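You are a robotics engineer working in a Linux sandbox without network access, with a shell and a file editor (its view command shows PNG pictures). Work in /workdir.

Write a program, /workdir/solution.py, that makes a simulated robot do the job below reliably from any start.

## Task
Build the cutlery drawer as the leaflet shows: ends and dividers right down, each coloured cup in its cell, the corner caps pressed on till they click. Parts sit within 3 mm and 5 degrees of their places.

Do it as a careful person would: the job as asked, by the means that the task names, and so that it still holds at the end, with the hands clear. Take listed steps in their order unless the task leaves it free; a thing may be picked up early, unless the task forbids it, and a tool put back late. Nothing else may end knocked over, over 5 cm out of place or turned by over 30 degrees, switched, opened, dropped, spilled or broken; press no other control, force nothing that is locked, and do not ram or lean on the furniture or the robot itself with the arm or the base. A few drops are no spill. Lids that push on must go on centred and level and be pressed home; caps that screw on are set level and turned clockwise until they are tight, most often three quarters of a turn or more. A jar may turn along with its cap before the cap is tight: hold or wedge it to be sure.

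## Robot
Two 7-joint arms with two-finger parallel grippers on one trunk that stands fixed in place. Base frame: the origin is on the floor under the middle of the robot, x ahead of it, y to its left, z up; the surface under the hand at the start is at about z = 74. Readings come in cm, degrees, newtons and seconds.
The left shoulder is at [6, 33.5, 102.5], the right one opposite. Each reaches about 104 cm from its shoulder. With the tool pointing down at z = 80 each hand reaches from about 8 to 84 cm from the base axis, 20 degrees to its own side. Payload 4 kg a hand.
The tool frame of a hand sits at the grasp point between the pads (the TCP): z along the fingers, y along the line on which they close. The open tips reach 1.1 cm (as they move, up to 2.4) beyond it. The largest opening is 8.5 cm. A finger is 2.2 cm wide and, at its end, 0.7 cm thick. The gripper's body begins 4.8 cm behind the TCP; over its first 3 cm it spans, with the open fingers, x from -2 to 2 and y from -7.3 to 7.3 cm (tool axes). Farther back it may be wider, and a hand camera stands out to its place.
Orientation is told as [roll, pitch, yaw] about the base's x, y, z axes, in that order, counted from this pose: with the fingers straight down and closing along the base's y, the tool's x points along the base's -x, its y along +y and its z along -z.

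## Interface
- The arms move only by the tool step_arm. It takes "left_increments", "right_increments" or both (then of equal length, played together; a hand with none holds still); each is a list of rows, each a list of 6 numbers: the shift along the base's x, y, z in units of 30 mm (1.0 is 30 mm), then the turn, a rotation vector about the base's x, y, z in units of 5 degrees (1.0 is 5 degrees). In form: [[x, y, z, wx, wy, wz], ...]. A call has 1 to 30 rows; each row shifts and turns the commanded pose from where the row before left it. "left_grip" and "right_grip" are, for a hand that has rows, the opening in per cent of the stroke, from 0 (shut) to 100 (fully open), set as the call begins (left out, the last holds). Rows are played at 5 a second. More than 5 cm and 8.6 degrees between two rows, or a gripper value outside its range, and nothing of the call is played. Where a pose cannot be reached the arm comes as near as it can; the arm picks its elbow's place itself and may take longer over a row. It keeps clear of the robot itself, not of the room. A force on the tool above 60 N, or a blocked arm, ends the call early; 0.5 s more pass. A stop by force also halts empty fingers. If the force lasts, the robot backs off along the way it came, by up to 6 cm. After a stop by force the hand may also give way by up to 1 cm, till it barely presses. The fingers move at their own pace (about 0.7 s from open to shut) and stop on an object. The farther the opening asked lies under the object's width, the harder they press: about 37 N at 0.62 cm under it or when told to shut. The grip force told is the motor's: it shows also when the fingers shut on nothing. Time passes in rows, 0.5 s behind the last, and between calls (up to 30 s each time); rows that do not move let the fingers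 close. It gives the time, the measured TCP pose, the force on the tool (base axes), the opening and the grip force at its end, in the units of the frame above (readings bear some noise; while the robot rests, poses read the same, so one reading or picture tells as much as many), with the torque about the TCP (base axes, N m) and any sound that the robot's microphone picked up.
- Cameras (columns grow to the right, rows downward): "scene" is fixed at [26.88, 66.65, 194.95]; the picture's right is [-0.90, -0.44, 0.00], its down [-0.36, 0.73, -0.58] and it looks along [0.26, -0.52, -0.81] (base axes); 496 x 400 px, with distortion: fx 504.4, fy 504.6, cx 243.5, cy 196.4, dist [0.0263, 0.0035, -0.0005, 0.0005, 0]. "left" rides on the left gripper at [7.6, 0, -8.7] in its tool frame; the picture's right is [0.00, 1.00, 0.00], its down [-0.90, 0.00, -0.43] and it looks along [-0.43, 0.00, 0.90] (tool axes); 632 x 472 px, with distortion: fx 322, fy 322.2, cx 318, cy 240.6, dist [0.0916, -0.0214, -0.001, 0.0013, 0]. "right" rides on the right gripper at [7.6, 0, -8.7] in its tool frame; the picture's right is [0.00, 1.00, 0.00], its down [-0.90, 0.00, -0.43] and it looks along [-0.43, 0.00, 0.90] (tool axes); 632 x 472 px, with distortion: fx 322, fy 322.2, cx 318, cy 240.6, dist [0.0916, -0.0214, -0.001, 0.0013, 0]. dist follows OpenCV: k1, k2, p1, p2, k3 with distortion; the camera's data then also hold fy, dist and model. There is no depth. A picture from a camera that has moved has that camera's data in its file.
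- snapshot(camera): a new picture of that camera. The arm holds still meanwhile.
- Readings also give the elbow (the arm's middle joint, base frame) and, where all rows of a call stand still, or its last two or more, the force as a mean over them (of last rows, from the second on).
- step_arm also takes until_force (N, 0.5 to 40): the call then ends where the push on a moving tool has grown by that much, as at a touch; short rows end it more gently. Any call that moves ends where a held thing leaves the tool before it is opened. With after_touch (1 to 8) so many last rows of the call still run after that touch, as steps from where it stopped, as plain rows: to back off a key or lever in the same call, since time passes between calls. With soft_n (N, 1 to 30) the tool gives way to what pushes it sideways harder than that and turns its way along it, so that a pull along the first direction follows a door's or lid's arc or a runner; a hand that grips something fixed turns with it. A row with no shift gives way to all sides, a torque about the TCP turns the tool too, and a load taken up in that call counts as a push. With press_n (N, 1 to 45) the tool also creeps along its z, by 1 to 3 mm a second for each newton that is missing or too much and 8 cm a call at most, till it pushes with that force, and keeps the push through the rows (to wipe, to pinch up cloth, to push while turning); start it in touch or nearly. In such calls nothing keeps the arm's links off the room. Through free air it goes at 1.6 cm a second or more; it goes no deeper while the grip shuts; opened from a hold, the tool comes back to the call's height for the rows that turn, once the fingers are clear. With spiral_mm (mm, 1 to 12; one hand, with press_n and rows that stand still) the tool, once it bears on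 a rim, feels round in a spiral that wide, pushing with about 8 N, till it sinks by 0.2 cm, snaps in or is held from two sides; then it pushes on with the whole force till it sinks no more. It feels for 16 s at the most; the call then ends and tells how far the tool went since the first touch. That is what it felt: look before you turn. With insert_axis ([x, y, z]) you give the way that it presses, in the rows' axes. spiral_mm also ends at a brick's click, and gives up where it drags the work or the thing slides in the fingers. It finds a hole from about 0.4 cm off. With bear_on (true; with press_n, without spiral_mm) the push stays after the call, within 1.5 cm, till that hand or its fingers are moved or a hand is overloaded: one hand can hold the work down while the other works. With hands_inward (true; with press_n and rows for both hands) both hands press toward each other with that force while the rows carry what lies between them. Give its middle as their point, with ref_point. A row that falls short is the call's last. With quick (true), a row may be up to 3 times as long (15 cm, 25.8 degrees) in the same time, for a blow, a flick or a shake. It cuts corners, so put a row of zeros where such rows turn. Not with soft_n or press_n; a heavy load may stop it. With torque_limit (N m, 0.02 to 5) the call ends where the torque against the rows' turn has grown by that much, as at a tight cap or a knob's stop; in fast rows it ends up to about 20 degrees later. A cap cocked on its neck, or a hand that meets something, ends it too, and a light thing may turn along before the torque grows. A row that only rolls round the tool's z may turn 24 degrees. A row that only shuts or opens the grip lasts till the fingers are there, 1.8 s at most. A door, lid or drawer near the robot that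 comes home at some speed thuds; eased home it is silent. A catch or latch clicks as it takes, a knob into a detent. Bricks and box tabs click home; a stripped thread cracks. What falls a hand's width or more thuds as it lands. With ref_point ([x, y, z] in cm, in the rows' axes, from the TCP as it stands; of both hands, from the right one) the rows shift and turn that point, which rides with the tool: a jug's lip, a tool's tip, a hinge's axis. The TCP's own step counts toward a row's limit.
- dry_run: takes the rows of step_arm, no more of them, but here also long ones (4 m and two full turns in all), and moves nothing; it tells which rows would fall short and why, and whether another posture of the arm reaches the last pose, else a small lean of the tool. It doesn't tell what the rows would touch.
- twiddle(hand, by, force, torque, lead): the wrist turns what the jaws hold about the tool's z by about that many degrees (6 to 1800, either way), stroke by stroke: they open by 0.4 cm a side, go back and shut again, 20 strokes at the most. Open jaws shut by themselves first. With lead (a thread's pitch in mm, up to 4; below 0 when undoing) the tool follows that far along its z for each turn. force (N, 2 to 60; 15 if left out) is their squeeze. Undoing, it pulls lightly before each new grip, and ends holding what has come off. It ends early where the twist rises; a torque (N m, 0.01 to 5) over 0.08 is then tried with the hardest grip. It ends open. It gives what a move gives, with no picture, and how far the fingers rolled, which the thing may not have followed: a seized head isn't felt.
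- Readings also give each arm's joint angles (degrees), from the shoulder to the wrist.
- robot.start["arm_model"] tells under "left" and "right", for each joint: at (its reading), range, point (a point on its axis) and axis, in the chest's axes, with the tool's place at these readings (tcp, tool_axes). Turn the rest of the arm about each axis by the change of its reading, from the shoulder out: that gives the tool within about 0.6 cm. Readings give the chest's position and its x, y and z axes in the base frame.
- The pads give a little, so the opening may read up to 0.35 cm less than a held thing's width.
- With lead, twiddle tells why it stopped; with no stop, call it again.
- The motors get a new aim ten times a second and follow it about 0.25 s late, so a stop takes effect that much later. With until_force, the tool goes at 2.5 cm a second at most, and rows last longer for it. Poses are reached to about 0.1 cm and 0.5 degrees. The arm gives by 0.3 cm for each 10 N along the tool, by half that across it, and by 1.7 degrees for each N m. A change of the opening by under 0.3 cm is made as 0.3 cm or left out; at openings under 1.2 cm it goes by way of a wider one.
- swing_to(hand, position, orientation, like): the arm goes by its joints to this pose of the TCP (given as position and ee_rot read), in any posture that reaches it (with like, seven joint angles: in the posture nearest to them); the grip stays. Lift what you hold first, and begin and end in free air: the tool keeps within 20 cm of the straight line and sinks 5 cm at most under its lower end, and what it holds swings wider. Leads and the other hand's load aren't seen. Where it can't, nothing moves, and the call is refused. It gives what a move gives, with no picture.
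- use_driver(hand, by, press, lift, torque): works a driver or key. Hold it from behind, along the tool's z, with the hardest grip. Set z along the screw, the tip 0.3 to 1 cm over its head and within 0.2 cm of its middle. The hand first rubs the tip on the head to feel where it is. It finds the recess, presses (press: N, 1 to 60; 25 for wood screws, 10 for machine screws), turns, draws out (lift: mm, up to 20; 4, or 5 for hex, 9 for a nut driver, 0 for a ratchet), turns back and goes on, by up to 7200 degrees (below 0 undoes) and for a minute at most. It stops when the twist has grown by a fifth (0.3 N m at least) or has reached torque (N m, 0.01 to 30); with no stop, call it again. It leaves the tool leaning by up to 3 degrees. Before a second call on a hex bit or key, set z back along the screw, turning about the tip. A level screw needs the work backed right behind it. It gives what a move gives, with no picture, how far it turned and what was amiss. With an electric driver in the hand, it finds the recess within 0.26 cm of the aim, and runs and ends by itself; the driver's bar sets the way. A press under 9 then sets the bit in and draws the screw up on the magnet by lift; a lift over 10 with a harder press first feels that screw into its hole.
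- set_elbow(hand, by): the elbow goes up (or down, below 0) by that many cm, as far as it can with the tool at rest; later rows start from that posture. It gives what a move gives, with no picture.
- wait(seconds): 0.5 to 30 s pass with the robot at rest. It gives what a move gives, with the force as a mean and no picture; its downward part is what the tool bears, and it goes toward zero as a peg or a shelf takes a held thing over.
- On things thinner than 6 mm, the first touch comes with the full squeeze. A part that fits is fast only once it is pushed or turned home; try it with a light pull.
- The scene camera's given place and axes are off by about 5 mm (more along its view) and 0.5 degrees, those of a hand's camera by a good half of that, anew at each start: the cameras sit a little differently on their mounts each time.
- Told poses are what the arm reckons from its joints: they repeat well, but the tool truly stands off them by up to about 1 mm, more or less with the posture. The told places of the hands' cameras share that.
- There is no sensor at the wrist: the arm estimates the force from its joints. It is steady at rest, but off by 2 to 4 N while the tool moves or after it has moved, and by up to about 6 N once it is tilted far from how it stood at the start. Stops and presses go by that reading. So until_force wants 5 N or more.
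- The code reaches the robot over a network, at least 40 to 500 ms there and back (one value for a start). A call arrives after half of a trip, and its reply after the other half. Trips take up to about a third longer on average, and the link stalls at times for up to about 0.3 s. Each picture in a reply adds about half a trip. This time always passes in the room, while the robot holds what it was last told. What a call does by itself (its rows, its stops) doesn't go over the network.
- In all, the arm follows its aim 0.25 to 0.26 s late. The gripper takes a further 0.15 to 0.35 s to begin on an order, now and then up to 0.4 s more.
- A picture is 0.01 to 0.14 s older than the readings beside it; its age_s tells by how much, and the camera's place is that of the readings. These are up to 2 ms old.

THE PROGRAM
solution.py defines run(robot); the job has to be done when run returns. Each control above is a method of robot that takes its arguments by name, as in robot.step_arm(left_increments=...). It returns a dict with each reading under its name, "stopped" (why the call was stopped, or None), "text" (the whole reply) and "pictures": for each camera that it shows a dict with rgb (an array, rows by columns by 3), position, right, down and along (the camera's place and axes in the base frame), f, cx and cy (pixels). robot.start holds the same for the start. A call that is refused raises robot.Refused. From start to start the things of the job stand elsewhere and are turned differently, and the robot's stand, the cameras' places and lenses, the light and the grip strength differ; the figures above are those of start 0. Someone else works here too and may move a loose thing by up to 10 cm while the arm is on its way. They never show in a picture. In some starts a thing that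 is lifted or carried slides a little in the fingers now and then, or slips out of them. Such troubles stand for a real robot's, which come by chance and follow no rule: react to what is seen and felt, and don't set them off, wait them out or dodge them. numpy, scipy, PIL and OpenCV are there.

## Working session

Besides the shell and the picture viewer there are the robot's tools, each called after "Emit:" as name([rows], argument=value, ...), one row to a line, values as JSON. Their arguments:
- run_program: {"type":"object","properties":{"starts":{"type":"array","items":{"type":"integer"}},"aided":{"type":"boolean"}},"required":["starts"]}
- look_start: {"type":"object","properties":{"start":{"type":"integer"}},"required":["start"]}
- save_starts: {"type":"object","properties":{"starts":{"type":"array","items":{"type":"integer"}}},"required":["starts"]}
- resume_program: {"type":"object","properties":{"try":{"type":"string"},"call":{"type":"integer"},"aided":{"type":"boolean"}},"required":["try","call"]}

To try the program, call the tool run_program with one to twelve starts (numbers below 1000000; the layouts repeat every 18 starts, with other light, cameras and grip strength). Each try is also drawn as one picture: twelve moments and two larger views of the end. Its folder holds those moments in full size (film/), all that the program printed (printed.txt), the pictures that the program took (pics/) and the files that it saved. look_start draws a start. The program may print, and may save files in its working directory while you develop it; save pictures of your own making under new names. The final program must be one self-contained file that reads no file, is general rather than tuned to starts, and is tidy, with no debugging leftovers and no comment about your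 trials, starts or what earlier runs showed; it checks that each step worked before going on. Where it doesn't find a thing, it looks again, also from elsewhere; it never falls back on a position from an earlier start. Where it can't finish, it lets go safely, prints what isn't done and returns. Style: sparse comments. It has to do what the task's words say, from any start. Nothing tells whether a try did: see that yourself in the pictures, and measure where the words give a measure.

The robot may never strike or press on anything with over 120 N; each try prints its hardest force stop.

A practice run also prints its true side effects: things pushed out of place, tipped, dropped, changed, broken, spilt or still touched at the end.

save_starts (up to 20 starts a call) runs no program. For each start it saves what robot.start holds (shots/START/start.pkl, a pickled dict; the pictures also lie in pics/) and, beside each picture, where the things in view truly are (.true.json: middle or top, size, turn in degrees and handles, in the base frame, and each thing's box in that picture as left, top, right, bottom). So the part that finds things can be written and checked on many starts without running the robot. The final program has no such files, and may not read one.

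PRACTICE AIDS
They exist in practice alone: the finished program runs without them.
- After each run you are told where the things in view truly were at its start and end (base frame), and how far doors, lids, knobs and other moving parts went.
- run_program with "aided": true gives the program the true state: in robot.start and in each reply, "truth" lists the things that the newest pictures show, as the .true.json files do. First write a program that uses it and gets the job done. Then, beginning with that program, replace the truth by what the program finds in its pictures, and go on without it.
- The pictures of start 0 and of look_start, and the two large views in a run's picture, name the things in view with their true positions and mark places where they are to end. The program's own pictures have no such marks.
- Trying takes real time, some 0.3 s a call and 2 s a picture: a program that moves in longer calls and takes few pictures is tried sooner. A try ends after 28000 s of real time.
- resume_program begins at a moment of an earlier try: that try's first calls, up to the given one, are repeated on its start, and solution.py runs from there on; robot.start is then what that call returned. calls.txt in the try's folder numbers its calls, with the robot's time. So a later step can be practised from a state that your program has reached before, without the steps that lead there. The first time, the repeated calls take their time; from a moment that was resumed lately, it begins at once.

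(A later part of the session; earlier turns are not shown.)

```bash
cd /workdir/dev; ls; wc -l src/*.py ../solution.py; cat mk.sh; ls /workdir
```

```text
b_press.py
c1.py
d1.py
d2.py
d3.py
dbg.py
dbghead.py
e1.py
e2.py
e3.py
e4.py
e5.py
e6.py
e7.py
e8.py
ed1.py
ed2.py
ed3.py
ed4.py
fit0.py
fit8.pkl
geo.py
j1.py
lib0.py
m1.py
m2.py
m3.py
m4.py
mk.sh
mont.py
o1.py
o2.py
off.py
r1.py
r2.py
r3.py
rep.py
res.py
sc.py
src
sub.py
t1.py
t10.py
t11.py
t12.py
t2.py
t3.py
t4.py
t5.py
t6.py
t7.py
t8.py
t9.py
tail_drop.py
tail_res.py
v1.py
x_core.py
    92 src/a_base.py
   202 src/b_shapes.py
   272 src/c_fit.py
   355 src/d_find.py
   317 src/e_arms.py
   245 src/f_plan.py
   533 src/g_job.py
  2046 ../solution.py
  4062 total
#!/bin/sh
cd /workdir/dev; (cat src/a_base.py dbghead.py; for f in src/[b-z]_*.py; do echo; echo; cat $f; done; [ -n "$1" ] && cat $1) > ../solution.py; python3 -c "import ast;ast.parse(open('../solution.py').read())"
dev
pics
runs
shots
solution.py
start0
```

```bash
cd /workdir/dev; cat src/a_base.py src/b_shapes.py
```

```text
"""Builds the cutlery drawer: finds the parts with the hand cameras, fits their edges and sets them in."""
import collections
import contextlib
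import copy
import functools
import itertools

import cv2
import numpy as np
from scipy.optimize import minimize
from scipy.spatial.transform import Rotation

X, Y, Z = np.eye(3)
DOWN = np.diag([-1.0, 1.0, -1.0])
HANDS = ("left", "right")
TABLE = 74.0


def rot(vec):
    return cv2.Rodrigues(np.radians(np.asarray(vec, float)))[0]


def rotvec(R):
    return Rotation.from_matrix(R).as_rotvec(degrees=True)


def pose(p=(0, 0, 0), R=None):
    T = np.eye(4)
    T[:3, 3] = p
    if R is not None:
        T[:3, :3] = R
    return T


def shift(x=0.0, y=0.0, z=0.0):
    return pose((x, y, z))


def raised(T, height):
    return shift(z=height) @ T


def turn(x=0.0, y=0.0, z=0.0):
    return pose(R=rot((x, y, z)))


def standing(x, y, yaw, z=TABLE):
    return pose((x, y, z), rot(Z * yaw))


def inv(T):
    return pose(-T[:3, :3].T @ T[:3, 3], T[:3, :3].T)


def apply(T, P):
    return np.asarray(P, float) @ T[:3, :3].T + T[:3, 3]


def moved(T, step):
    """T shifted by step[:3] and turned about its own origin by step[3:], in the outer axes."""
    return pose(T[:3, 3] + step[:3], rot(step[3:]) @ T[:3, :3])


def gap(A, B):
    """The step that takes A to B."""
    return np.r_[B[:3, 3] - A[:3, 3], rotvec(B[:3, :3] @ A[:3, :3].T)]


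def yaw_of(T):
    return np.degrees(np.arctan2(T[1, 0], T[0, 0]))


def tilt_of(T):
    return np.degrees(np.arccos(np.clip(T[2, 2], -1, 1)))


def norm(v):
    return float(np.linalg.norm(v))


def unit(v):
    return v / np.maximum(np.linalg.norm(v, axis=-1, keepdims=True), 1e-9)


def wrap(angle, period=360.0):
    return (angle + period / 2) % period - period / 2


def other(hand):
    return "left" if hand == "right" else "right"


# ---------------------------------------------------------------- shapes (cm; z up from the foot)

class Shape:
    """Boxes that fill a thing, and points along its edges with the normals of the two faces that meet there."""

    def __init__(self, boxes, edges=()):
        self.boxes = np.array(boxes, float).reshape(-1, 3, 2)
        self.lo, self.hi = self.boxes[:, :, 0].min(0), self.boxes[:, :, 1].max(0)
        self.edges = list(edges)
        if self.edges:
            self.points, self.dirs, self.normals, self.radii, self.weights = map(np.array, zip(*self.edges))
        skin = []
        for box in self.boxes:
            step = np.clip(np.prod(np.ptp(box, axis=1)) ** (1 / 3) / 4, 0.5, 2.0)
            axes = [np.linspace(a, b, int((b - a) / step) + 2) for a, b in box]
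            grid = np.stack(np.meshgrid(*axes), -1).reshape(-1, 3)
            skin.append(grid[((grid == box[:, 0]) | (grid == box[:, 1])).any(1)])
        self.skin = np.vstack(skin)
        self.middle = (self.lo + self.hi) / 2
        self.corners = np.array(list(itertools.product(*zip(self.lo, self.hi))))

    def distance(self, points):
        d = np.maximum(self.boxes[:, :, 0] - points[:, None], points[:, None] - self.boxes[:, :, 1])
        return (np.linalg.norm(np.maximum(d, 0), axis=2) + np.minimum(d.max(2), 0)).min(1)

    def hides(self, points, eye, pad):
        d = eye - points
        d = np.where(np.abs(d) < 1e-9, 1e-9, d)[:, None]
        a = (self.boxes[:, :, 0] - pad - points[:, None]) / d
        b = (self.boxes[:, :, 1] + pad - points[:, None]) / d
        enter, leave = np.minimum(a, b).max(2), np.maximum(a, b).min(2)
        return ((leave > np.maximum(enter, 0)) & (enter < 1)).any(1)


def edge(a, b, n1, n2, radius=0.0, weight=1.0, step=0.4):
    a, b = np.array(a, float), np.array(b, float)
    count = max(1, int(norm(b - a) / step))
    return [(a + (b - a) * (i + 0.5) / count, (b - a) / norm(b - a), (n1, n2), radius, weight) for i in range(count)]


def carved(adds, cuts=(), bevel=0.07, edges=(), boxes=()):
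    """The shape of some boxes less others."""
    adds, cuts = [np.reshape(np.array(b, float), (-1, 3, 2)) for b in (adds, cuts)]
    ticks = [np.unique(np.round(np.r_[adds[:, a], cuts[:, a]], 4)) for a in range(3)]
    full = np.zeros([len(t) + 1 for t in ticks], int)
    for value, group in ((1, adds), (0, cuts)):
        for box in group:
            full[tuple(slice(*(np.searchsorted(ticks[a], box[a] - 1e-3) + 1)) for a in range(3))] = value
    edges, boxes = list(edges), list(boxes)
    for a, b, c in ((0, 1, 2), (1, 2, 0), (2, 0, 1)):
        A, B, C = np.eye(3)[[a, b, c]]
        for j, k in itertools.product(range(len(ticks[b])), range(len(ticks[c]))):
            at = 0
            for cells, run in itertools.groupby(map(tuple, full.transpose(a, b, c)[:, j:j + 2, k:k + 2].reshape(-1, 4))):
                length = len(list(run))
                if sum(cells) % 2:
                    convex = sum(cells) == 1
                    odd = cells.index(int(convex))
                    sign = 1 if convex else -1
                    base = B * ticks[b][j] + C * ticks[c][k]
                    edges += edge(base + A * ticks[a][at - 1], base + A * ticks[a][at + length - 1],
                                  B * sign * (1 - odd // 2 * 2), C * sign * (1 - odd % 2 * 2),
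                                  bevel * convex, 1.0 if convex else 0.3)
                at += length
    left = full.copy()
    for low in np.argwhere(full):
        if left[tuple(low)]:
            high = low + 1
            for a in (0, 2, 1):
                while full[tuple(map(slice, low, high + np.eye(3, dtype=int)[a]))].all():
                    high[a] += 1
            left[tuple(map(slice, low, high))] = 0
            boxes.append([(ticks[a][low[a] - 1], ticks[a][high[a] - 1]) for a in range(3)])
    return Shape([np.reshape(b, (3, 2)) for b in boxes], edges)


def both_x(x0, x1, *rest):
    return [(x0, x1, *rest), (-x1, -x0, *rest)]


def both_y(x0, x1, y0, y1, z0, z1):
    return [(x0, x1, y0, y1, z0, z1), (x0, x1, -y1, -y0, z0, z1)]


def ring(radius, z, slopes, weight=1.0, count=24):
    """A circle between two faces whose normals rise by these angles."""
    outs = [rot(Z * 360 * i / count) @ X for i in range(count)]
    return [(out * radius + Z * z, np.cross(Z, out), [out * np.cos(a) + Z * np.sin(a) for a in np.radians(slopes)], 0, weight)
            for out in outs]


def post(x, y, z0, z1, radius, step=0.15):
    """The two outlines of an upright cylinder: one normal of zero marks them."""
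    return sum((edge((x, y, z0), (x, y, z1), Z * side, Z * 0, radius, 1.0, step) for side in (1, -1)), [])


def discs(radius, z0, z1):
    return [(-radius * np.cos(a), radius * np.cos(a), -radius * np.sin(a), radius * np.sin(a), z0, z1)
            for a in np.radians((15, 35, 55, 75))]


def cup_shape(top=2.8, foot=2.68, height=6.6, wall=0.25, corner=0.42, lip=0.11):
    edges, boxes = [], []
    for k in range(4):
        R = rot(Z * 90 * k)
        u, v = R @ X, R @ Y
        for half, z, normals, weight in ((top, height, (u, Z), 1.0), (top - wall, height, (-u, Z), 0.4),
                                         (foot, 0.0, (u, -Z), 0.5)):
            edges += edge(u * half - v * 2.1 + Z * z, u * half + v * 2.1 + Z * z, *normals, lip, weight, 0.3)
        edges += edge((u + v) * foot + Z * 0.2, (u + v) * top + Z * (height - 0.1), u, v, corner, 0.7)
    for z0, z1 in ((0, 2.2), (2.2, 4.4), (4.4, height)):
        half = foot + (top - foot) * z0 / height - 0.05
        boxes += both_x(half - wall + 0.12, half, 0.2 - half, half - 0.2, z0, z1)
        boxes += both_y(0.2 - half, half - 0.2, half - wall + 0.12, half, z0, z1)
    return Shape(boxes + [(-2.4, 2.4, -2.4, 2.4, 0, 0.3)], edges)


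def cap_shape(radius=1.05, height=1.3, top=0.95, shoulder=1.12, socket=0.27):
    return Shape(discs(top - 0.02, 0, height - 0.05),
                 ring(top, height, (90, 27)) + ring(radius, shoulder, (27, 0), 0.6) + ring(radius, 0, (0, -90), 0.6)
                 + ring(socket, 0, (-90, -90), 1.0, 12) + post(0, 0, 0.1, shoulder, radius))


def stand_shape(half):
    return carved([(-half, half, -3.6, 3.6, 0, 0.5)] + both_x(half - 2, half, -3.6, 3.6, 0, 2),
                  both_y(-half, half, 1.9, 2.6, 0.5, 2))


def pad_shape(inner=4.27, grey=4.41, outer=4.92, half=1.1, tip=1.1, root=-2.65):
    """The open fingers' pads as their own camera sees them."""
    edges = []
    for s in (1, -1):
        for x, y in ((-half, inner), (half, grey), (half, outer)):
            edges += edge((x, y * s, root + 0.3), (x, y * s, tip - 0.7), X, X, 0, 0.1, 0.15)
        for z in (root, tip - 0.35):
            edges += edge((half, (grey + 0.05) * s, z), (half, (outer - 0.05) * s, z), X, X, 0, 0.1, 0.04)
        edges += edge((-0.5, inner * s, tip), (0.5, inner * s, tip), X, X, 0, 0.1, 0.15)
    return Shape([(0, 0, 0, 0, 0, 0)], edges)


FLOOR, RIM, GROOVE = 0.8, 7.5, 0.72
CROSS_AT, END_AT, LONG_AT = (5.5, 11.9), 18.6, 3.2
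PIN_X, PIN_Y, PIN_TOP = 18.6, 10.1, 8.2
SLOTS = [(x - GROOVE / 2, x + GROOVE / 2) for x in CROSS_AT]
PANEL_GROOVES = both_y(0.2, 0.6, LONG_AT - GROOVE / 2, LONG_AT + GROOVE / 2, 0, 6.7)
PANEL = (-0.6, 0.6, -9.65, 9.65, 0, 6.7)
SHAPES = {
    "shell": carved(both_y(-20, 20, 9.3, 10.8, 0, RIM) + [(-20, 20, -9.3, 9.3, 0, FLOOR)],
                    [box for x0, x1 in SLOTS + [(17.94, 19.26), (-19.26, -17.94)]
                     for box in both_y(x0, x1, 9.3, 9.71, FLOOR, RIM)]),
    "back": carved([PANEL], PANEL_GROOVES),
    "front": carved([PANEL, (-1.5, -0.6, -8, 8, 0, 6.0), (-3.1, -1.5, -12.3, 12.3, 0, 9.2)], PANEL_GROOVES,
                    boxes=[(-6.05, -5.3, -5, 5, 4.65, 5.3)] + both_y(-5.3, -3.1, 4.4, 5.2, 4.65, 5.3)),
    "cross": carved([(-9.65, 9.65, -0.3, 0.3, 0, 5.5)],
                    both_x(LONG_AT - GROOVE / 2, LONG_AT + GROOVE / 2, -0.3, 0.3, 2.7, 5.5)),
    "long": carved([(-18.35, 18.35, -0.3, 0.3, 0, 5.5)], [(x0, x1, -0.3, 0.3, 0, 2.8) for x0, x1 in SLOTS]),
    "cup": cup_shape(),
    "cap": cap_shape(),
    "long stand": stand_shape(16.2),
    "short stand": stand_shape(8.2),
    "leaflet": carved([(-20.9, 20.9, 0, 0.3, 0, 30.2)], bevel=0.0),
    "pads": pad_shape(),
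}


def dabs(*boxes):
    """Points on the faces of boxes, clear of their edges."""
    points = []
    for box, a in itertools.product(np.reshape(boxes, (-1, 3, 2)), range(3)):
        spans = np.ptp(box, axis=1)
        axes = [np.linspace(*box[i], 2 * int(spans[i] / max(0.6, spans.max() / 12)) + 3)[1::2] for i in range(3)]
        axes[a] = box[a]
        points.append(np.stack(np.meshgrid(*axes), -1).reshape(-1, 3))
    return np.vstack(points)


PAINTED = {"shell": (-17, 17, -8.5, 8.5, FLOOR, FLOOR), "back": PANEL, "front": (-3.1, -1.5, -12.3, 12.3, 0, 9.2),
           "cross": (-9.65, 9.65, -0.3, 0.3, 0, 5.5), "long": (-18.35, 18.35, -0.3, 0.3, 0, 5.5),
           "cup": (-2.7, 2.7, -2.7, 2.7, 0, 6.6), "cap": (-0.7, 0.7, -0.7, 0.7, 0, 1.3)}
DABS = {kind: dabs(box) for kind, box in PAINTED.items()}
SOLIDS = {kind: Shape([box]) for kind, box in PAINTED.items()}
SQUARE = np.array([(x, y, 0) for x in (-1, -0.4, 0.4, 1) for y in (-1, -0.4, 0.4, 1) if abs(x) != abs(y)])
# points on the rim of a thing's opening, and points within it
MOUTHS = {"cup": (SQUARE * 2.67 + Z * 6.65, SQUARE * 1.8 + Z * 6.65), "cap": (SQUARE * 0.65 - Z * 0.05, SQUARE * 0.06 - Z * 0.05)}


def tip_reach(width):
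    """How far the fingertips stand out beyond the TCP."""
    return np.sqrt(5.75 ** 2 - (width / 2 - 0.57) ** 2) - 3.3


@functools.lru_cache(None)
def hand_shape(width, camera=True):
    y, z = width / 2, tip_reach(width)
    boxes = (both_y(-1.1, 1.1, y, y + 0.8, z - 3.75, z - 0.25) + both_y(-0.85, 0.85, y, y + 0.8, z - 0.25, z)
             + both_y(-0.8, 0.8, y + 0.8, y + 1.35, z - 3, z - 0.9)
             + both_y(-1.4, 1.4, y + 0.5, y + 2.4, z - 5.2, z - 3) + both_y(-2, 2, y, y + 3.3, -8.5, z - 4.2)
             + [(-2, 2, -y - 0.1, y + 0.1, -8.5, -5.2), (-3, 3, -6.4, 6.4, -10, -6.4), (-4, 4, -4, 4, -14, -8.5),
                (-6.6, -4, -2.2, 2.2, -13.5, -7.8), (-4.6, 4.6, -4.6, 4.6, -34, -14)])
    return Shape(boxes + [(4, 10.5, -2.6, 2.6, -12.5, -7.6), (4, 8, -4.6, 4.6, -18, -13.5)] * camera)
```

```bash
cd /workdir/dev; cat src/c_fit.py src/d_find.py
```

```text
# ---------------------------------------------------------------- edge fitting

MOUNT = pose((7.626, 0, -8.617), rot(Z * 90) @ rot(X * -25.5))
ON_TABLE = (1.0, 1.0, 0.02, 0.05, 0.05, 4.0)
ANYHOW = (1.0, 1.0, 1.0, 6.0, 6.0, 6.0)


class Thing:
    """A shape with a pose, and riders that move with it."""

    def __init__(self, name, kind, T=None, paint=None):
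        self.name, self.kind, self.place, self.paint = name, kind, T, paint or kind
        self.shape, self.lost, self.riders, self.seat = SHAPES[kind], False, [], None
        self.loose, self.axes = ON_TABLE, np.eye(3)
        self.mishaps = []

    @contextlib.contextmanager
    def loosened(self, loose, axes=np.eye(3)):
        """Says how far a fit may shift and turn it, in these axes."""
        before, self.loose, self.axes = (self.loose, self.axes), loose, axes
        try:
            yield
        finally:
            self.loose, self.axes = before

    @property
    def T(self):
        return self.place

    @T.setter
    def T(self, T):
        self.place = T
        for rider in self.riders:
            rider.T = T @ rider.seat


class Camera:
    """What a hand camera's mount is off by, and how far its edges bleed into the dark (px)."""

    def __init__(self):
        self.error = np.zeros(7)
        self.table_tone = np.array([0.17, -0.3, 4.8])


def edge_field(logs, full):
    """Sharp edges, one from `full` on, times the cosine and sine of twice their direction."""
    dx, dy = cv2.Sobel(logs, cv2.CV_32F, 1, 0, scale=1 / 8), cv2.Sobel(logs, cv2.CV_32F, 0, 1, scale=1 / 8)
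    field = np.dstack([(dy * dy - dx * dx).sum(2), -2 * (dx * dy).sum(2)])
    power = np.linalg.norm(field, axis=2) + 1e-9
    ridge = np.sqrt(power) - 0.9 * cv2.GaussianBlur(np.sqrt(power), (0, 0), 1.3)
    return field * (np.clip(ridge / full, 0, 1) / power)[..., None]


class View:
    def __init__(self, picture, camera, width):
        self.picture, self.camera, self.width = picture, camera, width
        self.image = picture["rgb"].astype(np.float32)
        axes = Rotation.from_matrix(np.stack([picture[k] for k in ("right", "down", "along")], 1)).as_matrix()
        self.tool = pose(picture["position"], axes) @ inv(MOUNT)
        self.error = np.zeros(6)
        self.sway = (0.03, 0.04)
        self.blockers = []

    @property
    def eye(self):
        return moved(self.tool, self.error) @ moved(MOUNT, self.camera.error[:6])

    def logs(self):
        return np.log(cv2.GaussianBlur(self.image, (0, 0), 0.8) + 8)

    def tones(self):
        red, green, blue = self.logs.transpose(2, 0, 1)
        return np.dstack([red - green, blue - green, self.logs.mean(2)])

    def edges(self):
        return edge_field(self.logs, 0.025)

    def clear(self):
        """One where the camera's own hand is out of the way."""
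        p, (rows, columns) = self.picture, self.image.shape[:2]
        u, v = np.meshgrid(np.linspace(0, columns, 80), np.linspace(0, rows, 60))
        far = apply(MOUNT, np.c_[(u.ravel() - p["cx"]) / p["f"], (v.ravel() - p["cy"]) / p["f"], np.ones(u.size)] * 30)
        hidden = hand_shape(round(self.width, 1), False).hides(far, MOUNT[:3, 3], 0.25).reshape(u.shape)
        return cv2.resize(1 - hidden.astype(np.float32), (columns, rows))

    def sample(self, layer, points):
        """A layer's values at the points, and whether they are in view."""
        uv, inside = self.project(points)
        flat = uv.reshape(-1, uv.shape[-2], 2).astype(np.float32)
        values = cv2.remap(layer, flat, None, cv2.INTER_LINEAR, borderMode=cv2.BORDER_REPLICATE)
        clear = cv2.remap(self.clear, flat, None, cv2.INTER_LINEAR).reshape(inside.shape) > 0.9
        return values.reshape(inside.shape + layer.shape[2:]), inside & clear

    def scale(self, points):
        """Pixels to a centimetre at the points."""
        return self.picture["f"] / np.linalg.norm(points - self.eye[:3, 3], axis=1)

    def pixels(self, local):
        p = self.picture
        depth = np.maximum(local[..., 2], 0.5)
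        x, y = local[..., 0] / depth, local[..., 1] / depth
        r2 = np.minimum(x * x + y * y, 2.0)
        k1, k2, p1, p2, k3 = p["dist"]
        scale = 1 + r2 * (k1 + r2 * (k2 + r2 * k3))
        return np.stack([p["f"] * (x * scale + 2 * p1 * x * y + p2 * (r2 + 2 * x * x)) + p["cx"],
                         p["fy"] * (y * scale + 2 * p2 * x * y + p1 * (r2 + 2 * y * y)) + p["cy"]], -1)

    def project(self, points, border=5):
        local = apply(inv(self.eye), points)
        uv = self.pixels(local)
        size = np.array(self.image.shape[1::-1])
        return uv, (local[..., 2] > 3) & (uv > border).all(-1) & (uv < size - 1 - border).all(-1)

    def visible(self, points, things, own=None):
        eye = self.eye[:3, 3]
        keep = np.flatnonzero(self.project(points)[1])
        solids = [(t.shape, t.T, -0.03 if t is own else 0.1) for t in things] + self.blockers
        solids.append((hand_shape(round(self.width, 1), False), moved(self.tool, self.error), 0.06))
        for shape, T, pad in solids:
            back = inv(T)
            keep = keep[~shape.hides(apply(back, points[keep]), apply(back, eye), pad)]
        return keep

    def edge_offsets(self, uv, normals, reach):
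        """Distance along each normal to the strongest edge nearby, its strength and its sign."""
        far = np.ceil(reach.max()) + 1.5
        steps = np.arange(-far, far + 0.01, 0.5)
        along = np.stack([-normals[:, 1], normals[:, 0]], 1)
        profile = 0
        for aside in (-1.2, 0, 1.2):
            at = ((uv + along * aside)[:, None] + normals[:, None] * steps[:, None]).astype(np.float32)
            profile = profile + cv2.remap(self.image, at, None, cv2.INTER_CUBIC, borderMode=cv2.BORDER_REPLICATE) / 3
        slope = (profile[:, 4:] + profile[:, 3:-1] - profile[:, 1:-3] - profile[:, :-4]) / 2
        g = np.linalg.norm(slope, axis=2)
        peaks = (g[:, 1:-1] >= g[:, :-2]) & (g[:, 1:-1] > g[:, 2:])
        spread = (steps[3:-3] / reach[:, None]) ** 2
        score = peaks * g[:, 1:-1] * np.exp(-spread) * (spread <= 1)
        row, best = np.arange(len(uv)), score.argmax(1) + 1
        a, b, c = g[row, best - 1], g[row, best], g[row, best + 1]
        offset = steps[best + 2] + np.clip(0.25 * (a - c) / np.minimum(a - 2 * b + c, -1e-6), -0.5, 0.5)
        strength = b * (score.max(1) > 0) * 140 / (60 + profile[row, best + 2].mean(1))
        return offset, strength, np.sign(slope[row, best].sum(1))


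def outline(view, thing, things, inner=0.9):
    """The edge points of a thing that a view should show, with their directions and weights."""
    shape, T = thing.shape, thing.T
    points, dirs = apply(T, shape.points), shape.dirs @ T[:3, :3].T
    normals = shape.normals @ T[:3, :3].T
    sight = view.eye[:3, 3] - points
    sight /= np.linalg.norm(sight, axis=1, keepdims=True)
    facing = np.einsum("nij,nj->ni", normals, sight)
    is_post = ~normals[:, 1].any(1)
    out = normals.sum(1)
    side = np.cross(dirs, sight)
    foreshortening = np.linalg.norm(side, axis=1)
    side /= np.maximum(foreshortening, 1e-6)[:, None]
    side *= np.where(np.where(is_post, shape.normals[:, 0, 2], (side * out).sum(1)) < 0, -1, 1)[:, None]
    silhouette = (facing.min(1) < 0) | is_post
    bulge = np.where(silhouette[:, None], side, out * 0.707)
    solid = points + np.where(is_post[:, None], bulge * shape.radii[:, None], 0)
    points = points + (bulge - np.where(is_post[:, None], 0, out)) * shape.radii[:, None]
    weights = shape.weights * np.where(silhouette, np.where(np.abs(facing).min(1) < 0.1, 0.6, 1.0), inner)
    usable = ((facing.max(1) > 0.06) | is_post) & (foreshortening > 0.25) & (silhouette | (facing.min(1) > 0.15))
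    if thing.kind == "pads":
        return points, dirs, shape.weights
    keep = np.flatnonzero(usable)
    keep = keep[view.visible(solid[keep], things, thing)]
    return points[keep], dirs[keep], weights[keep]


def outlines(view, thing, things, inner=0.9, without=()):
    """The same for a thing together with its riders."""
    parts = [thing] + [rider for rider in thing.riders if rider not in without]
    return map(np.concatenate, zip(*(outline(view, part, things, inner) for part in parts)))


def edge_gains(view, points, dirs):
    """Where edge points show, their normals there, and how far they move along these as the points shift."""
    eye = view.eye
    local = apply(inv(eye), points)
    uv = view.pixels(local)
    along = unit(view.pixels(local + 0.01 * dirs @ eye[:3, :3]) - uv)
    normals = np.stack([-along[:, 1], along[:, 0]], 1)
    gain = np.stack([((view.pixels(local + 1e-3 * a) - uv) * normals).sum(1) * 1e3 for a in np.eye(3)], 1)
    return uv, normals, gain @ eye[:3, :3].T


def edge_terms(view, points, dirs, reach):
    uv, normals, gain = edge_gains(view, points, dirs)
    offset, strength, sign = view.edge_offsets(uv, normals, reach)
    return gain, offset + view.camera.error[6] * sign, strength, sign


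def motion_terms(gain, points, T, axes):
    return np.c_[gain @ axes, np.radians(np.cross(points - T[:3, 3], gain)) @ axes]


def insight(view, thing, scene):
    """The information on a thing's pose that a view would give."""
    points, dirs, weights = outline(view, thing, scene, 0.2)
    J = motion_terms(edge_gains(view, points, dirs)[2], points, thing.T, thing.axes)
    return J.T @ (J * weights[:, None]) / 2


def doubt(information, thing):
    """How far off a thing's corners may be with that much information."""
    J = motion_terms(np.tile(np.eye(3), (8, 1)), np.repeat(apply(thing.T, thing.shape.corners), 3, 0), thing.T, thing.axes)
    return np.sqrt(np.trace(J @ np.linalg.solve(information + np.diag(np.power(thing.loose, -2.0)), J.T)) / 8)


def fit(views, free, scene=(), reaches=(5, 4, 3, 2, 2), calibrate=False, steady=False):
    """Moves the free things (and the views a little) till their edges lie on those of the pictures."""
    scene = list(free) + [t for t in scene if t not in free]
    priors = [t.T for t in free]
    cameras = list(dict.fromkeys(v.camera for v in views)) if calibrate else []
    pads = Thing("pads", "pads")
    first_view = 6 * len(free)
    first_camera = first_view + 6 * len(views)
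    size = first_camera + 7 * len(cameras)
    for reach in reaches:
        state = np.concatenate([(gap(T0, t.T).reshape(2, 3) @ t.axes).ravel() for t, T0 in zip(free, priors)]
                               + [v.error * (not steady) for v in views] + [c.error for c in cameras])
        stiffness = np.concatenate([t.loose for t in free] + [np.repeat(v.sway, 3) for v in views]
                                   + [np.full(7, 0.3)] * len(cameras)) ** -2.0
        H, b = np.diag(stiffness), -stiffness * state
        for j, view in enumerate(views):
            tool = pads.T = moved(view.tool, view.error)
            for i, thing in enumerate(list(free) + [pads] * (calibrate and view.width > 8.4)):
                points, dirs, weights = outlines(view, thing, scene, 0.2, free)
                if len(points) < 4:
                    continue
                pixels = 2 + (reach - 2) * np.clip(view.scale(points) / 7, 1, 1 if thing is pads else 3)
                gain, offset, strength, sign = edge_terms(view, points, dirs, pixels)
                w = np.clip((strength - 8) / 25, 0, 1) * weights / (1 + (offset / (0.35 * pixels)) ** 2) ** 2 * 2
                terms, slots = [], []
                if thing is not pads:
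                    terms += [motion_terms(gain, points, thing.T, thing.axes), -motion_terms(gain, points, tool, np.eye(3))]
                    slots += [6 * i + np.arange(6), first_view + 6 * j + np.arange(6)]
                if calibrate:
                    terms += [-motion_terms(gain, points, view.eye, tool[:3, :3]), -sign[:, None]]
                    slots.append(first_camera + 7 * cameras.index(view.camera) + np.arange(7))
                J, slots = np.hstack(terms), np.concatenate(slots)
                H[np.ix_(slots, slots)] += J.T @ (J * w[:, None])
                b[slots] += J.T @ (w * offset)
        step = np.linalg.solve(H, b)
        for i, thing in enumerate(free):
            thing.T = moved(thing.T, (step[6 * i:6 * i + 6].reshape(2, 3) @ thing.axes.T).ravel())
        for j, view in enumerate(views):
            view.error = view.error + step[first_view + 6 * j:][:6] * (not steady)
        for k, camera in enumerate(cameras):
            camera.error = camera.error + step[first_camera + 7 * k:][:7]


def find_pads(view):
    """A first guess of a camera's place on its mount, from where it sees the open fingers."""
    shape = SHAPES["pads"]
    grey = cv2.GaussianBlur(np.log(view.image.mean(2) + 15), (0, 0), 1.2)
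    slope = np.dstack([cv2.Sobel(grey, cv2.CV_32F, 1, 0), cv2.Sobel(grey, cv2.CV_32F, 0, 1)])
    local = apply(inv(MOUNT), shape.points)
    along = view.pixels(local + 0.01 * shape.dirs @ MOUNT[:3, :3]) - view.pixels(local)
    normals = np.stack([-along[:, 1], along[:, 0]], 1) / np.linalg.norm(along, axis=1, keepdims=True)
    offsets = np.array(list(itertools.product(np.linspace(-0.7, 0.7, 29), repeat=3)))
    uv = view.pixels(local - (offsets @ MOUNT[:3, :3])[:, None]).astype(np.float32)
    score = np.minimum(np.abs((cv2.remap(slope, uv, None, cv2.INTER_LINEAR) * normals).sum(2)), 1.0).mean(1)
    view.camera.error[:3] = offsets[np.argmax(score - 0.05 * (offsets ** 2).sum(1))]


# ---------------------------------------------------------------- finding things

# log(R/G), log(B/G) and log brightness against the table's: the range of each
PAINTS = {"shell": ((-0.2, -0.1), (0.16, 0.28), (0.0, 1.0)), "leaflet": ((-0.2, -0.08), (0.14, 0.34), (0.45, 1.5)),
          "front": ((-0.32, -0.1), (-0.03, 0.14), (-1.0, 0.7)), "back": ((-0.07, 0.03), (-0.12, 0.1), (-0.6, 0.9)),
          "cross": ((0.09, 0.33), (-0.3, 0.03), (-1.5, 0.1)), "long": ((0.09, 0.33), (-0.3, 0.03), (-1.5, 0.1)),
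          "cap": ((-0.24, -0.06), (0.14, 0.4), (-1.5, 0.0)), "red": ((0.38, 1.2), (-0.1, 0.3), (-1.6, 0.3)),
          "yellow": ((0.0, 0.2), (-1.6, -0.35), (-1.2, 0.5)), "teal": ((-1.4, -0.42), (0.1, 0.35), (-1.6, 0.3))}
HALF_TURN = turn(z=180)
ONE_WAY = ("shell", "front", "back", "long")
ENOUGH = {"shell": 0.42, "cap": 0.62, "long": 0.58, "cross": 0.58, "back": 0.6}
CELL = 0.4
CUPS = ("teal", "yellow", "red")


def likeness(tones, paint):
    low, high = np.array(PAINTS[paint], np.float32).T
    outside = np.maximum(np.maximum(low - tones, tones - high), 0) / np.float32([0.045, 0.06, 0.2])
    return np.exp(-(outside ** 2).sum(-1))


def painted(view, paint, points):
    tones, inside = view.sample(view.tones, points)
    return likeness(tones - view.camera.table_tone.astype(np.float32), paint), inside


def learn_table(views):
    spots = np.stack(np.meshgrid(np.arange(42, 85, 1.5), np.arange(-50, 45, 1.5), TABLE), -1).reshape(-1, 3)
    for camera in {view.camera for view in views}:
< truncated lines 302-362 >
...st)
            for layer, at, values in ((0, points, np.cos(twice)), (1, points, np.sin(twice)), (2, spots, np.full(len(spots), 0.4))):
                levels = top - np.round((top - at[:, 2]) / 1.5) * 1.5
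                cells = np.round((at - centre) @ R.T / CELL + half).astype(int)[:, 1::-1]
                for level in np.unique(levels):
                    if level not in fields:
                        fields[level] = cast(views, thing.paint, np.stack(np.meshgrid(xs, ys, level), -1)[:, :, 0], known)
                    kernel = np.zeros((2 * half + 1,) * 2, np.float32)
                    np.add.at(kernel, tuple(cells[levels == level].T), values[levels == level] / len(at))
                    score += cv2.filter2D(fields[level][..., layer], -1, kernel, borderType=cv2.BORDER_CONSTANT)
            best_yaw[score > best], best = yaw, np.maximum(score, best)
        peaks = np.argwhere(best == cv2.dilate(best, np.ones((7, 7))))
        found += [(best[i, j], standing(xs[2 * j], ys[2 * i], best_yaw[i, j], 0) @ shift(*-centre) @ rest)
                  for i, j in peaks[np.argsort(-best[tuple(peaks.T)])[:count]]]
    found.sort(key=lambda f: -f[0])
    if DEBUG: print("   peaks", thing.name, np.array([f[0] for f in found[:count]]))  # dbg
    return [T for _, T in found[:count]]


def showing(view, thing, scene):
    """The spots of a thing whose colour a view can check."""
    spots = apply(thing.T, DABS[thing.kind]) if thing.kind in DABS and not thing.riders else np.zeros((0, 3))
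    return spots[view.visible(spots, scene, thing)]


def feel_around(views, thing, scene, frame, steps, cell=0.2):
    """Takes that of the steps, in the frame's axes, by which the thing meets the most edges and its colour."""
    motions = np.tile(np.eye(4), (len(steps), 1, 1))
    motions[:, :3, :3], motions[:, :3, 3] = Rotation.from_rotvec(steps[:, 3:], degrees=True).as_matrix(), steps[:, :3]
    motions = frame @ motions @ inv(frame)
    scene = [thing] + [t for t in scene if t is not thing]

    def spread(points):
        return points @ motions[:, :3, :3].transpose(0, 2, 1) + motions[:, None, :3, 3]

    corners = apply(thing.T, thing.shape.corners)
    score = -0.01 * ((spread(corners) - corners) ** 2).sum(2).mean(1) / cell ** 2
    for view in views:
        points, dirs, weights = outlines(view, thing, scene)
        spots = showing(view, thing, scene)
        if len(points):
            groups = [np.flatnonzero(np.abs(dirs @ thing.T[:3, :3]).argmax(1) == axis) for axis in range(3)]
            some = np.concatenate([group[::len(group) // 45 + 1] for group in groups])
            points, dirs, weights = points[some], dirs[some], weights[some]
            along = view.project(points + 0.01 * dirs)[0] - view.project(points)[0]
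            twice = 2 * np.arctan2(along[:, 1], along[:, 0])
            blur = 0.45 * cell * np.median(view.scale(points))
            field, inside = view.sample(cv2.GaussianBlur(view.edges, (0, 0), blur) * np.hypot(blur, 0.7), spread(points))
            score = score + ((field[..., 0] * np.cos(twice) + field[..., 1] * np.sin(twice)) * inside) @ weights
        if len(spots):
            score = score + 0.3 * weights.sum() * painted(view, thing.paint, spread(spots[::len(spots) // 30 + 1]))[0].mean(1)
    thing.T = motions[score.argmax()] @ thing.T


def steps_within(thing, spans):
    """A grid of shifts and turns."""
    steps = np.repeat((0.2, np.degrees(0.26 / np.linalg.norm(thing.shape.corners[:, :2], axis=1).max())), 3)
    return np.array(list(itertools.product(*(np.arange(-int(s / d), int(s / d) + 1) * d for s, d in zip(spans, steps)))))


def grope(views, thing, scene, cells=(0.8, 0.8, 0.55, 0.4, 0.4, 0.28, 0.2)):
    """Homes in on a thing that may lie anyhow, by ever smaller steps in all six ways."""
    half = (thing.shape.hi - thing.shape.lo) / 2
    spread = np.r_[1, 1, 1, np.degrees(1 / np.sqrt((half ** 2).sum() - half ** 2))]
    random = np.random.default_rng(0)
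    for cell in np.array(cells) * min(1, half.max() / 2):
        steps = random.normal(size=(500, 6)) * (random.random((500, 6)) < 0.6) * spread * cell * 1.5
        feel_around(views, thing, scene, thing.T @ pose(thing.shape.middle), steps, max(cell, 0.15))
    with thing.loosened(ANYHOW):
        fit(views, [thing], scene, (5, 4, 3, 2), steady=True)


def follow_knocks(views, things, spot):
    """Finds anew the things near a spot where something fell; those that are gone count as lost."""
    for thing in things:
        if thing.kind in EDGES and thing.seat is None and clearance(spot, [thing], 9) < 9:
            (votes, mark), before = evidence(views, thing, things), thing.T
            if mark < 0.75 and len(views) and sum(len(outline(v, thing, things)[0]) for v in views) > len(thing.shape.points) / 2:
                grope(views, thing, things, (0.55, 0.4, 0.28, 0.2))
                better, mark_now = evidence(views, thing, things)
                if better < votes + 10:
                    thing.T = before
                thing.lost = bool(max(mark, mark_now) < 0.45)


def evidence(views, thing, scene, hue=0.25):
    """Edge points met less edge points missed, and a mark of up to one in which the colour has a share."""
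    scene = [thing] + [t for t in scene if t is not thing]
    met, expected, colours = 0.0, 0.0, []
    for view in views:
        points, dirs, weights = outlines(view, thing, scene)
        if len(points):
            slack = 0.85 + 0.05 * view.scale(points)
            _, offset, strength, _ = edge_terms(view, points, dirs, slack + 1)
            met += (weights * np.clip((strength - 6) / 8, 0, 1) * (np.abs(offset) < slack)).sum()
            expected += weights.sum()
        spots = showing(view, thing, scene)
        colours += list(painted(view, thing.paint, spots)[0]) if len(spots) else []
    return 2 * met - expected, met / (expected + 2) * (1 - hue * max(0, 1 - np.mean(colours or [1.0]) / 0.55))


def put_back(things, poses, views, errors):
    for thing, T in zip(things, poses):
        thing.T = T
    for view, error in zip(views, errors):
        view.error = error


def best_fit(views, free, scene, steady=False, wide=(3, 2, 2)):
    """Fits narrowly, lest a shadow draw the edges off, and widely; keeps the better and gives its votes."""
    poses, errors, tried = [t.T for t in free], [view.error for view in views], []
    for reaches in ((2, 2, 2), wide):
        put_back(free, poses, views, errors)
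        fit(views, free, scene, reaches, steady=steady)
        tried.append((sum(evidence(views, t, scene)[0] for t in free), [t.T for t in free], [view.error for view in views]))
    votes, poses, errors = max(tried, key=lambda t: t[0])
    put_back(free, poses, views, errors)
    return votes


def track(views, thing, scene, frame=None, spans=None, also=(), steady=True):
    """Fits a thing from where it was, from the best poses nearby and from those in `also`; gives its mark."""
    if frame is None:
        size = np.abs(thing.shape.corners - thing.shape.middle).max(0)[:2]
        frame = standing(*apply(thing.T, thing.shape.middle)[:2], yaw_of(thing.T))
        spans = (*np.clip(size / 10, 0.8, 1.6), 0, 0, 0, 0 if thing.kind == "cap" else 35 / size.max())
    starts = [(thing.T, None), (thing.T, views)] + [(thing.T, views[:1])] * (not steady) + [(T, views) for T in also]
    errors, tried = [view.error for view in views], []
    for T, searched in starts:
        put_back([thing], [T], views, errors)
        if searched:
            feel_around(searched, thing, scene, frame, steps_within(thing, spans))
        votes = best_fit(views, [thing], scene, steady, (4, 3, 2) if steady else (5, 4, 3, 2))
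        tried.append((votes - (3 + 0.03 * abs(votes)) * bool(searched), thing.T, [view.error for view in views]))
    _, T, errors = max(tried, key=lambda t: t[0])
    put_back([thing], [T], views, errors)
    return evidence(views, thing, scene)[1]


def flips(thing):
    """The poses in which a thing has much the same outline, turned round and turned over."""
    centre = pose((-2.3, 0, 4.6) if thing.kind == "front" else thing.shape.middle)
    turns = (X * 90, X * -90, Y * 90, Y * -90, X * 180) if thing.kind == "cup" else (Z * 180, X * 180, Y * 180)
    return [thing.T @ centre @ turn(*vec) @ inv(centre) for vec in turns]


def gaping(views, thing, scene):
    """From -1 to 1: whether it is dark where the thing's opening should be."""
    rim, within = (apply(thing.T, points) for points in MOUTHS[thing.kind])
    outward = (within[0] - apply(thing.T, thing.shape.middle)) @ thing.T[:3, 2] * thing.T[:3, 2]
    seeing = [v for v in views if len(v.visible(within, scene)) > 5
              and (v.eye[:3, 3] - within[0]) @ outward > 0.3 * norm(outward) * norm(v.eye[:3, 3] - within[0])]
    shades = [np.median(v.sample(v.tones, rim)[0][:, 2] - v.sample(v.tones, within)[0][:, 2]) for v in seeing]
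    if DEBUG: print("      shades", np.array(shades))  # dbg
    return np.clip(np.mean(shades or [0.15]) / 0.15 - 1, -1, 1)


def cap_rests(thing):
    """The ways in which a cap may lie where it is: upright, upside down or on its side."""
    centre = apply(thing.T, thing.shape.middle)
    support = max(0.0, centre[2] - TABLE - 0.85)
    rests = [resting(thing, roll, support * (support > 0.45)) for roll in (0, 180, 90)]
    rests += [turn(z=yaw) @ rests[2] for yaw in range(30, 360, 30)]
    return [shift(*(centre - apply(T, thing.shape.middle))[:2]) @ T for T in rests]


def bedded(thing):
    """The pose flat on the table that a thing is very near to, if any."""
    R, centre = thing.T[:3, :3], apply(thing.T, thing.shape.middle)
    axis = np.abs(R[2]).argmax()
    level = rot(np.degrees(np.cross(R[:, axis] * np.sign(R[2, axis]), Z)))
    T = pose(centre, level @ R) @ shift(*-thing.shape.middle)
    height = apply(T, thing.shape.skin)[:, 2].min() - TABLE
    return raised(T, -height) if abs(R[2, axis]) > 0.997 and -0.7 < height < 0.35 else None


def find(views, thing, rests, known, area, count=6, fallen=False):
    """Puts the thing where the views show it best; gives its mark, or zero if that is not good enough."""
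    tried, enough = [(0.0, thing.T)], ENOUGH.get(thing.kind, 0.5)

    def judge():
        points = apply(thing.T, thing.shape.skin)
        room = min(clearance(points, known, 1), points[:, 2].min() - TABLE)
        mark = evidence(views, thing, known, 1.0)[1] * (-0.25 - 0.2 * fallen < room < 0.6)
        tried.append((mark * (1 + 0.15 * (gaping(views, thing, known) if fallen and thing.kind in MOUTHS else 0)), thing.T))
        if DEBUG: print("     ", apply(thing.T, thing.shape.middle), np.round([yaw_of(thing.T), tilt_of(thing.T), mark, room, tried[-1][0]], 2))  # dbg
        return mark

    starts = proposals(views, thing, rests, known, area, count)
    if fallen and thing.T is not None and thing.T[2, 3] < TABLE + 1.2:
        starts.insert(0, thing.T)
    for thing.T in starts:
        seeing = sorted(views, key=lambda v: -len(outline(v, thing, known)[0]))[:6]
        if fallen:
            grope(seeing, thing, known)
        else:
            track(seeing, thing, known, also=flips(thing)[:1] * (thing.kind in ONE_WAY))
        if judge() > (0.85 if fallen else enough + 0.1):
            break
    mark, thing.T = max(tried, key=lambda t: t[0])
    if fallen and mark:
        seeing = sorted(views, key=lambda v: -len(outline(v, thing, known)[0]))[:6]
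        del tried[1:]
        for thing.T in cap_rests(thing) if thing.kind == "cap" else [thing.T] + flips(thing):
            if thing.kind == "cap":
                with thing.loosened((1, 1, 0.1, 0.05, 0.05, 20)):
                    track(seeing, thing, known, pose(apply(thing.T, thing.shape.middle)), (0.4, 0.4, 0, 0, 0, 15))
            else:
                grope(seeing, thing, known, (0.55, 0.4, 0.28, 0.2))
            judge()
        mark, thing.T = max(tried, key=lambda t: t[0])
        if thing.kind != "cap" and (flat := bedded(thing)) is not None:
            thing.T, tried = flat, [(mark - 0.08, thing.T)]
            fit(seeing, [thing], known, (3, 2, 2), steady=True)
            judge()
            mark, thing.T = max(tried, key=lambda t: t[0])
    thing.score = mark  # dbg
    thing.lost = bool(mark < enough)
    return mark * (not thing.lost)


def find_stand(views, stand, dividers, known):
    """A stand has its two slots under its dividers."""
    poses = [standing(*apply(d.T, Y * side)[:2], yaw_of(d.T)) for d in dividers for side in (2.25, -2.25)]
    votes = [evidence(views, stand, known)[0] + 200 * sum(norm(T[:3, 3] - stand.T[:3, 3]) < 1.5 for T in poses) for stand.T in poses]
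    stand.T = poses[int(np.argmax(votes))]


def find_leaflet(views, leaflet, shell):
    """Lays the sheet's outline round the white that leans behind the shell."""
    whites = []
    for view in views:
        white = likeness(view.tones - view.camera.table_tone.astype(np.float32), "leaflet")
        white = (cv2.morphologyEx(white, cv2.MORPH_CLOSE, np.ones((5, 5))) - 0.4) * (view.clear > 0.9)
        hull = cv2.convexHull(view.project(apply(shell.T, shell.shape.corners))[0].astype(np.int32))
        whites.append(cv2.resize(cv2.fillConvexPoly(white, hull, 0), None, fx=0.5, fy=0.5, interpolation=cv2.INTER_AREA))
    corners = leaflet.shape.corners[[0, 4, 5, 1, 0]]
    border = np.vstack([np.linspace(a, b, 20) for a, b in zip(corners, corners[1:])])

    def cost(p):
        leaflet.T, total = standing(*p[:3]) @ turn(x=-p[3]), (p[3] - 25) ** 2 + (p[2] + 90) ** 2
        for view, white in zip(views, whites):
            local = apply(inv(view.eye), apply(leaflet.T, border))
            local[:, 2] = np.maximum(local[:, 2], np.abs(local[:, :2]).max(1) / 1.5)
            polygon = np.round(view.pixels(local) * 8).astype(np.int32)
            total -= (cv2.fillPoly(np.zeros(white.shape, np.uint8), [polygon], 255, cv2.LINE_AA, 4) * white).sum() / 255
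        return total

    best = np.r_[shell.T[:2, 3] + (18, 0), -90, 25]
    for size in (1, 0.5, 0.25):
        simplex = np.r_[[best], best + np.diag([4, 5, 6, 6]) * size]
        best = minimize(cost, best, method="Nelder-Mead", options=dict(initial_simplex=simplex, xatol=0.05, fatol=2)).x
    cost(best)
    with leaflet.loosened((1, 1, 0.2, 3, 0.2, 3), leaflet.T[:3, :3]):
        fit(views, [leaflet], [shell], (5, 4, 3, 2), steady=True)


def read_plan(views, leaflet, scene):
    """The cups' colours in the leaflet's view from above, from its top cell down."""
    cells = [apply(leaflet.T, dabs((14.6, 15.3, 0, 0, z - 0.4, z + 0.4))) for z in (6.2, 4.55, 2.9)]
    seeing = [v for v in views if all(len(v.visible(cell, scene, leaflet)) == len(cell) for cell in cells)]
    if not seeing:
        return None
    hues = [np.mean([v.sample(v.tones, cell)[0].mean(0) - v.camera.table_tone for v in seeing], 0)[:2] for cell in cells]
    return min(itertools.permutations(CUPS),
               key=lambda order: sum(norm(hue - np.mean(PAINTS[paint][:2], 1)) for hue, paint in zip(hues, order)))
```

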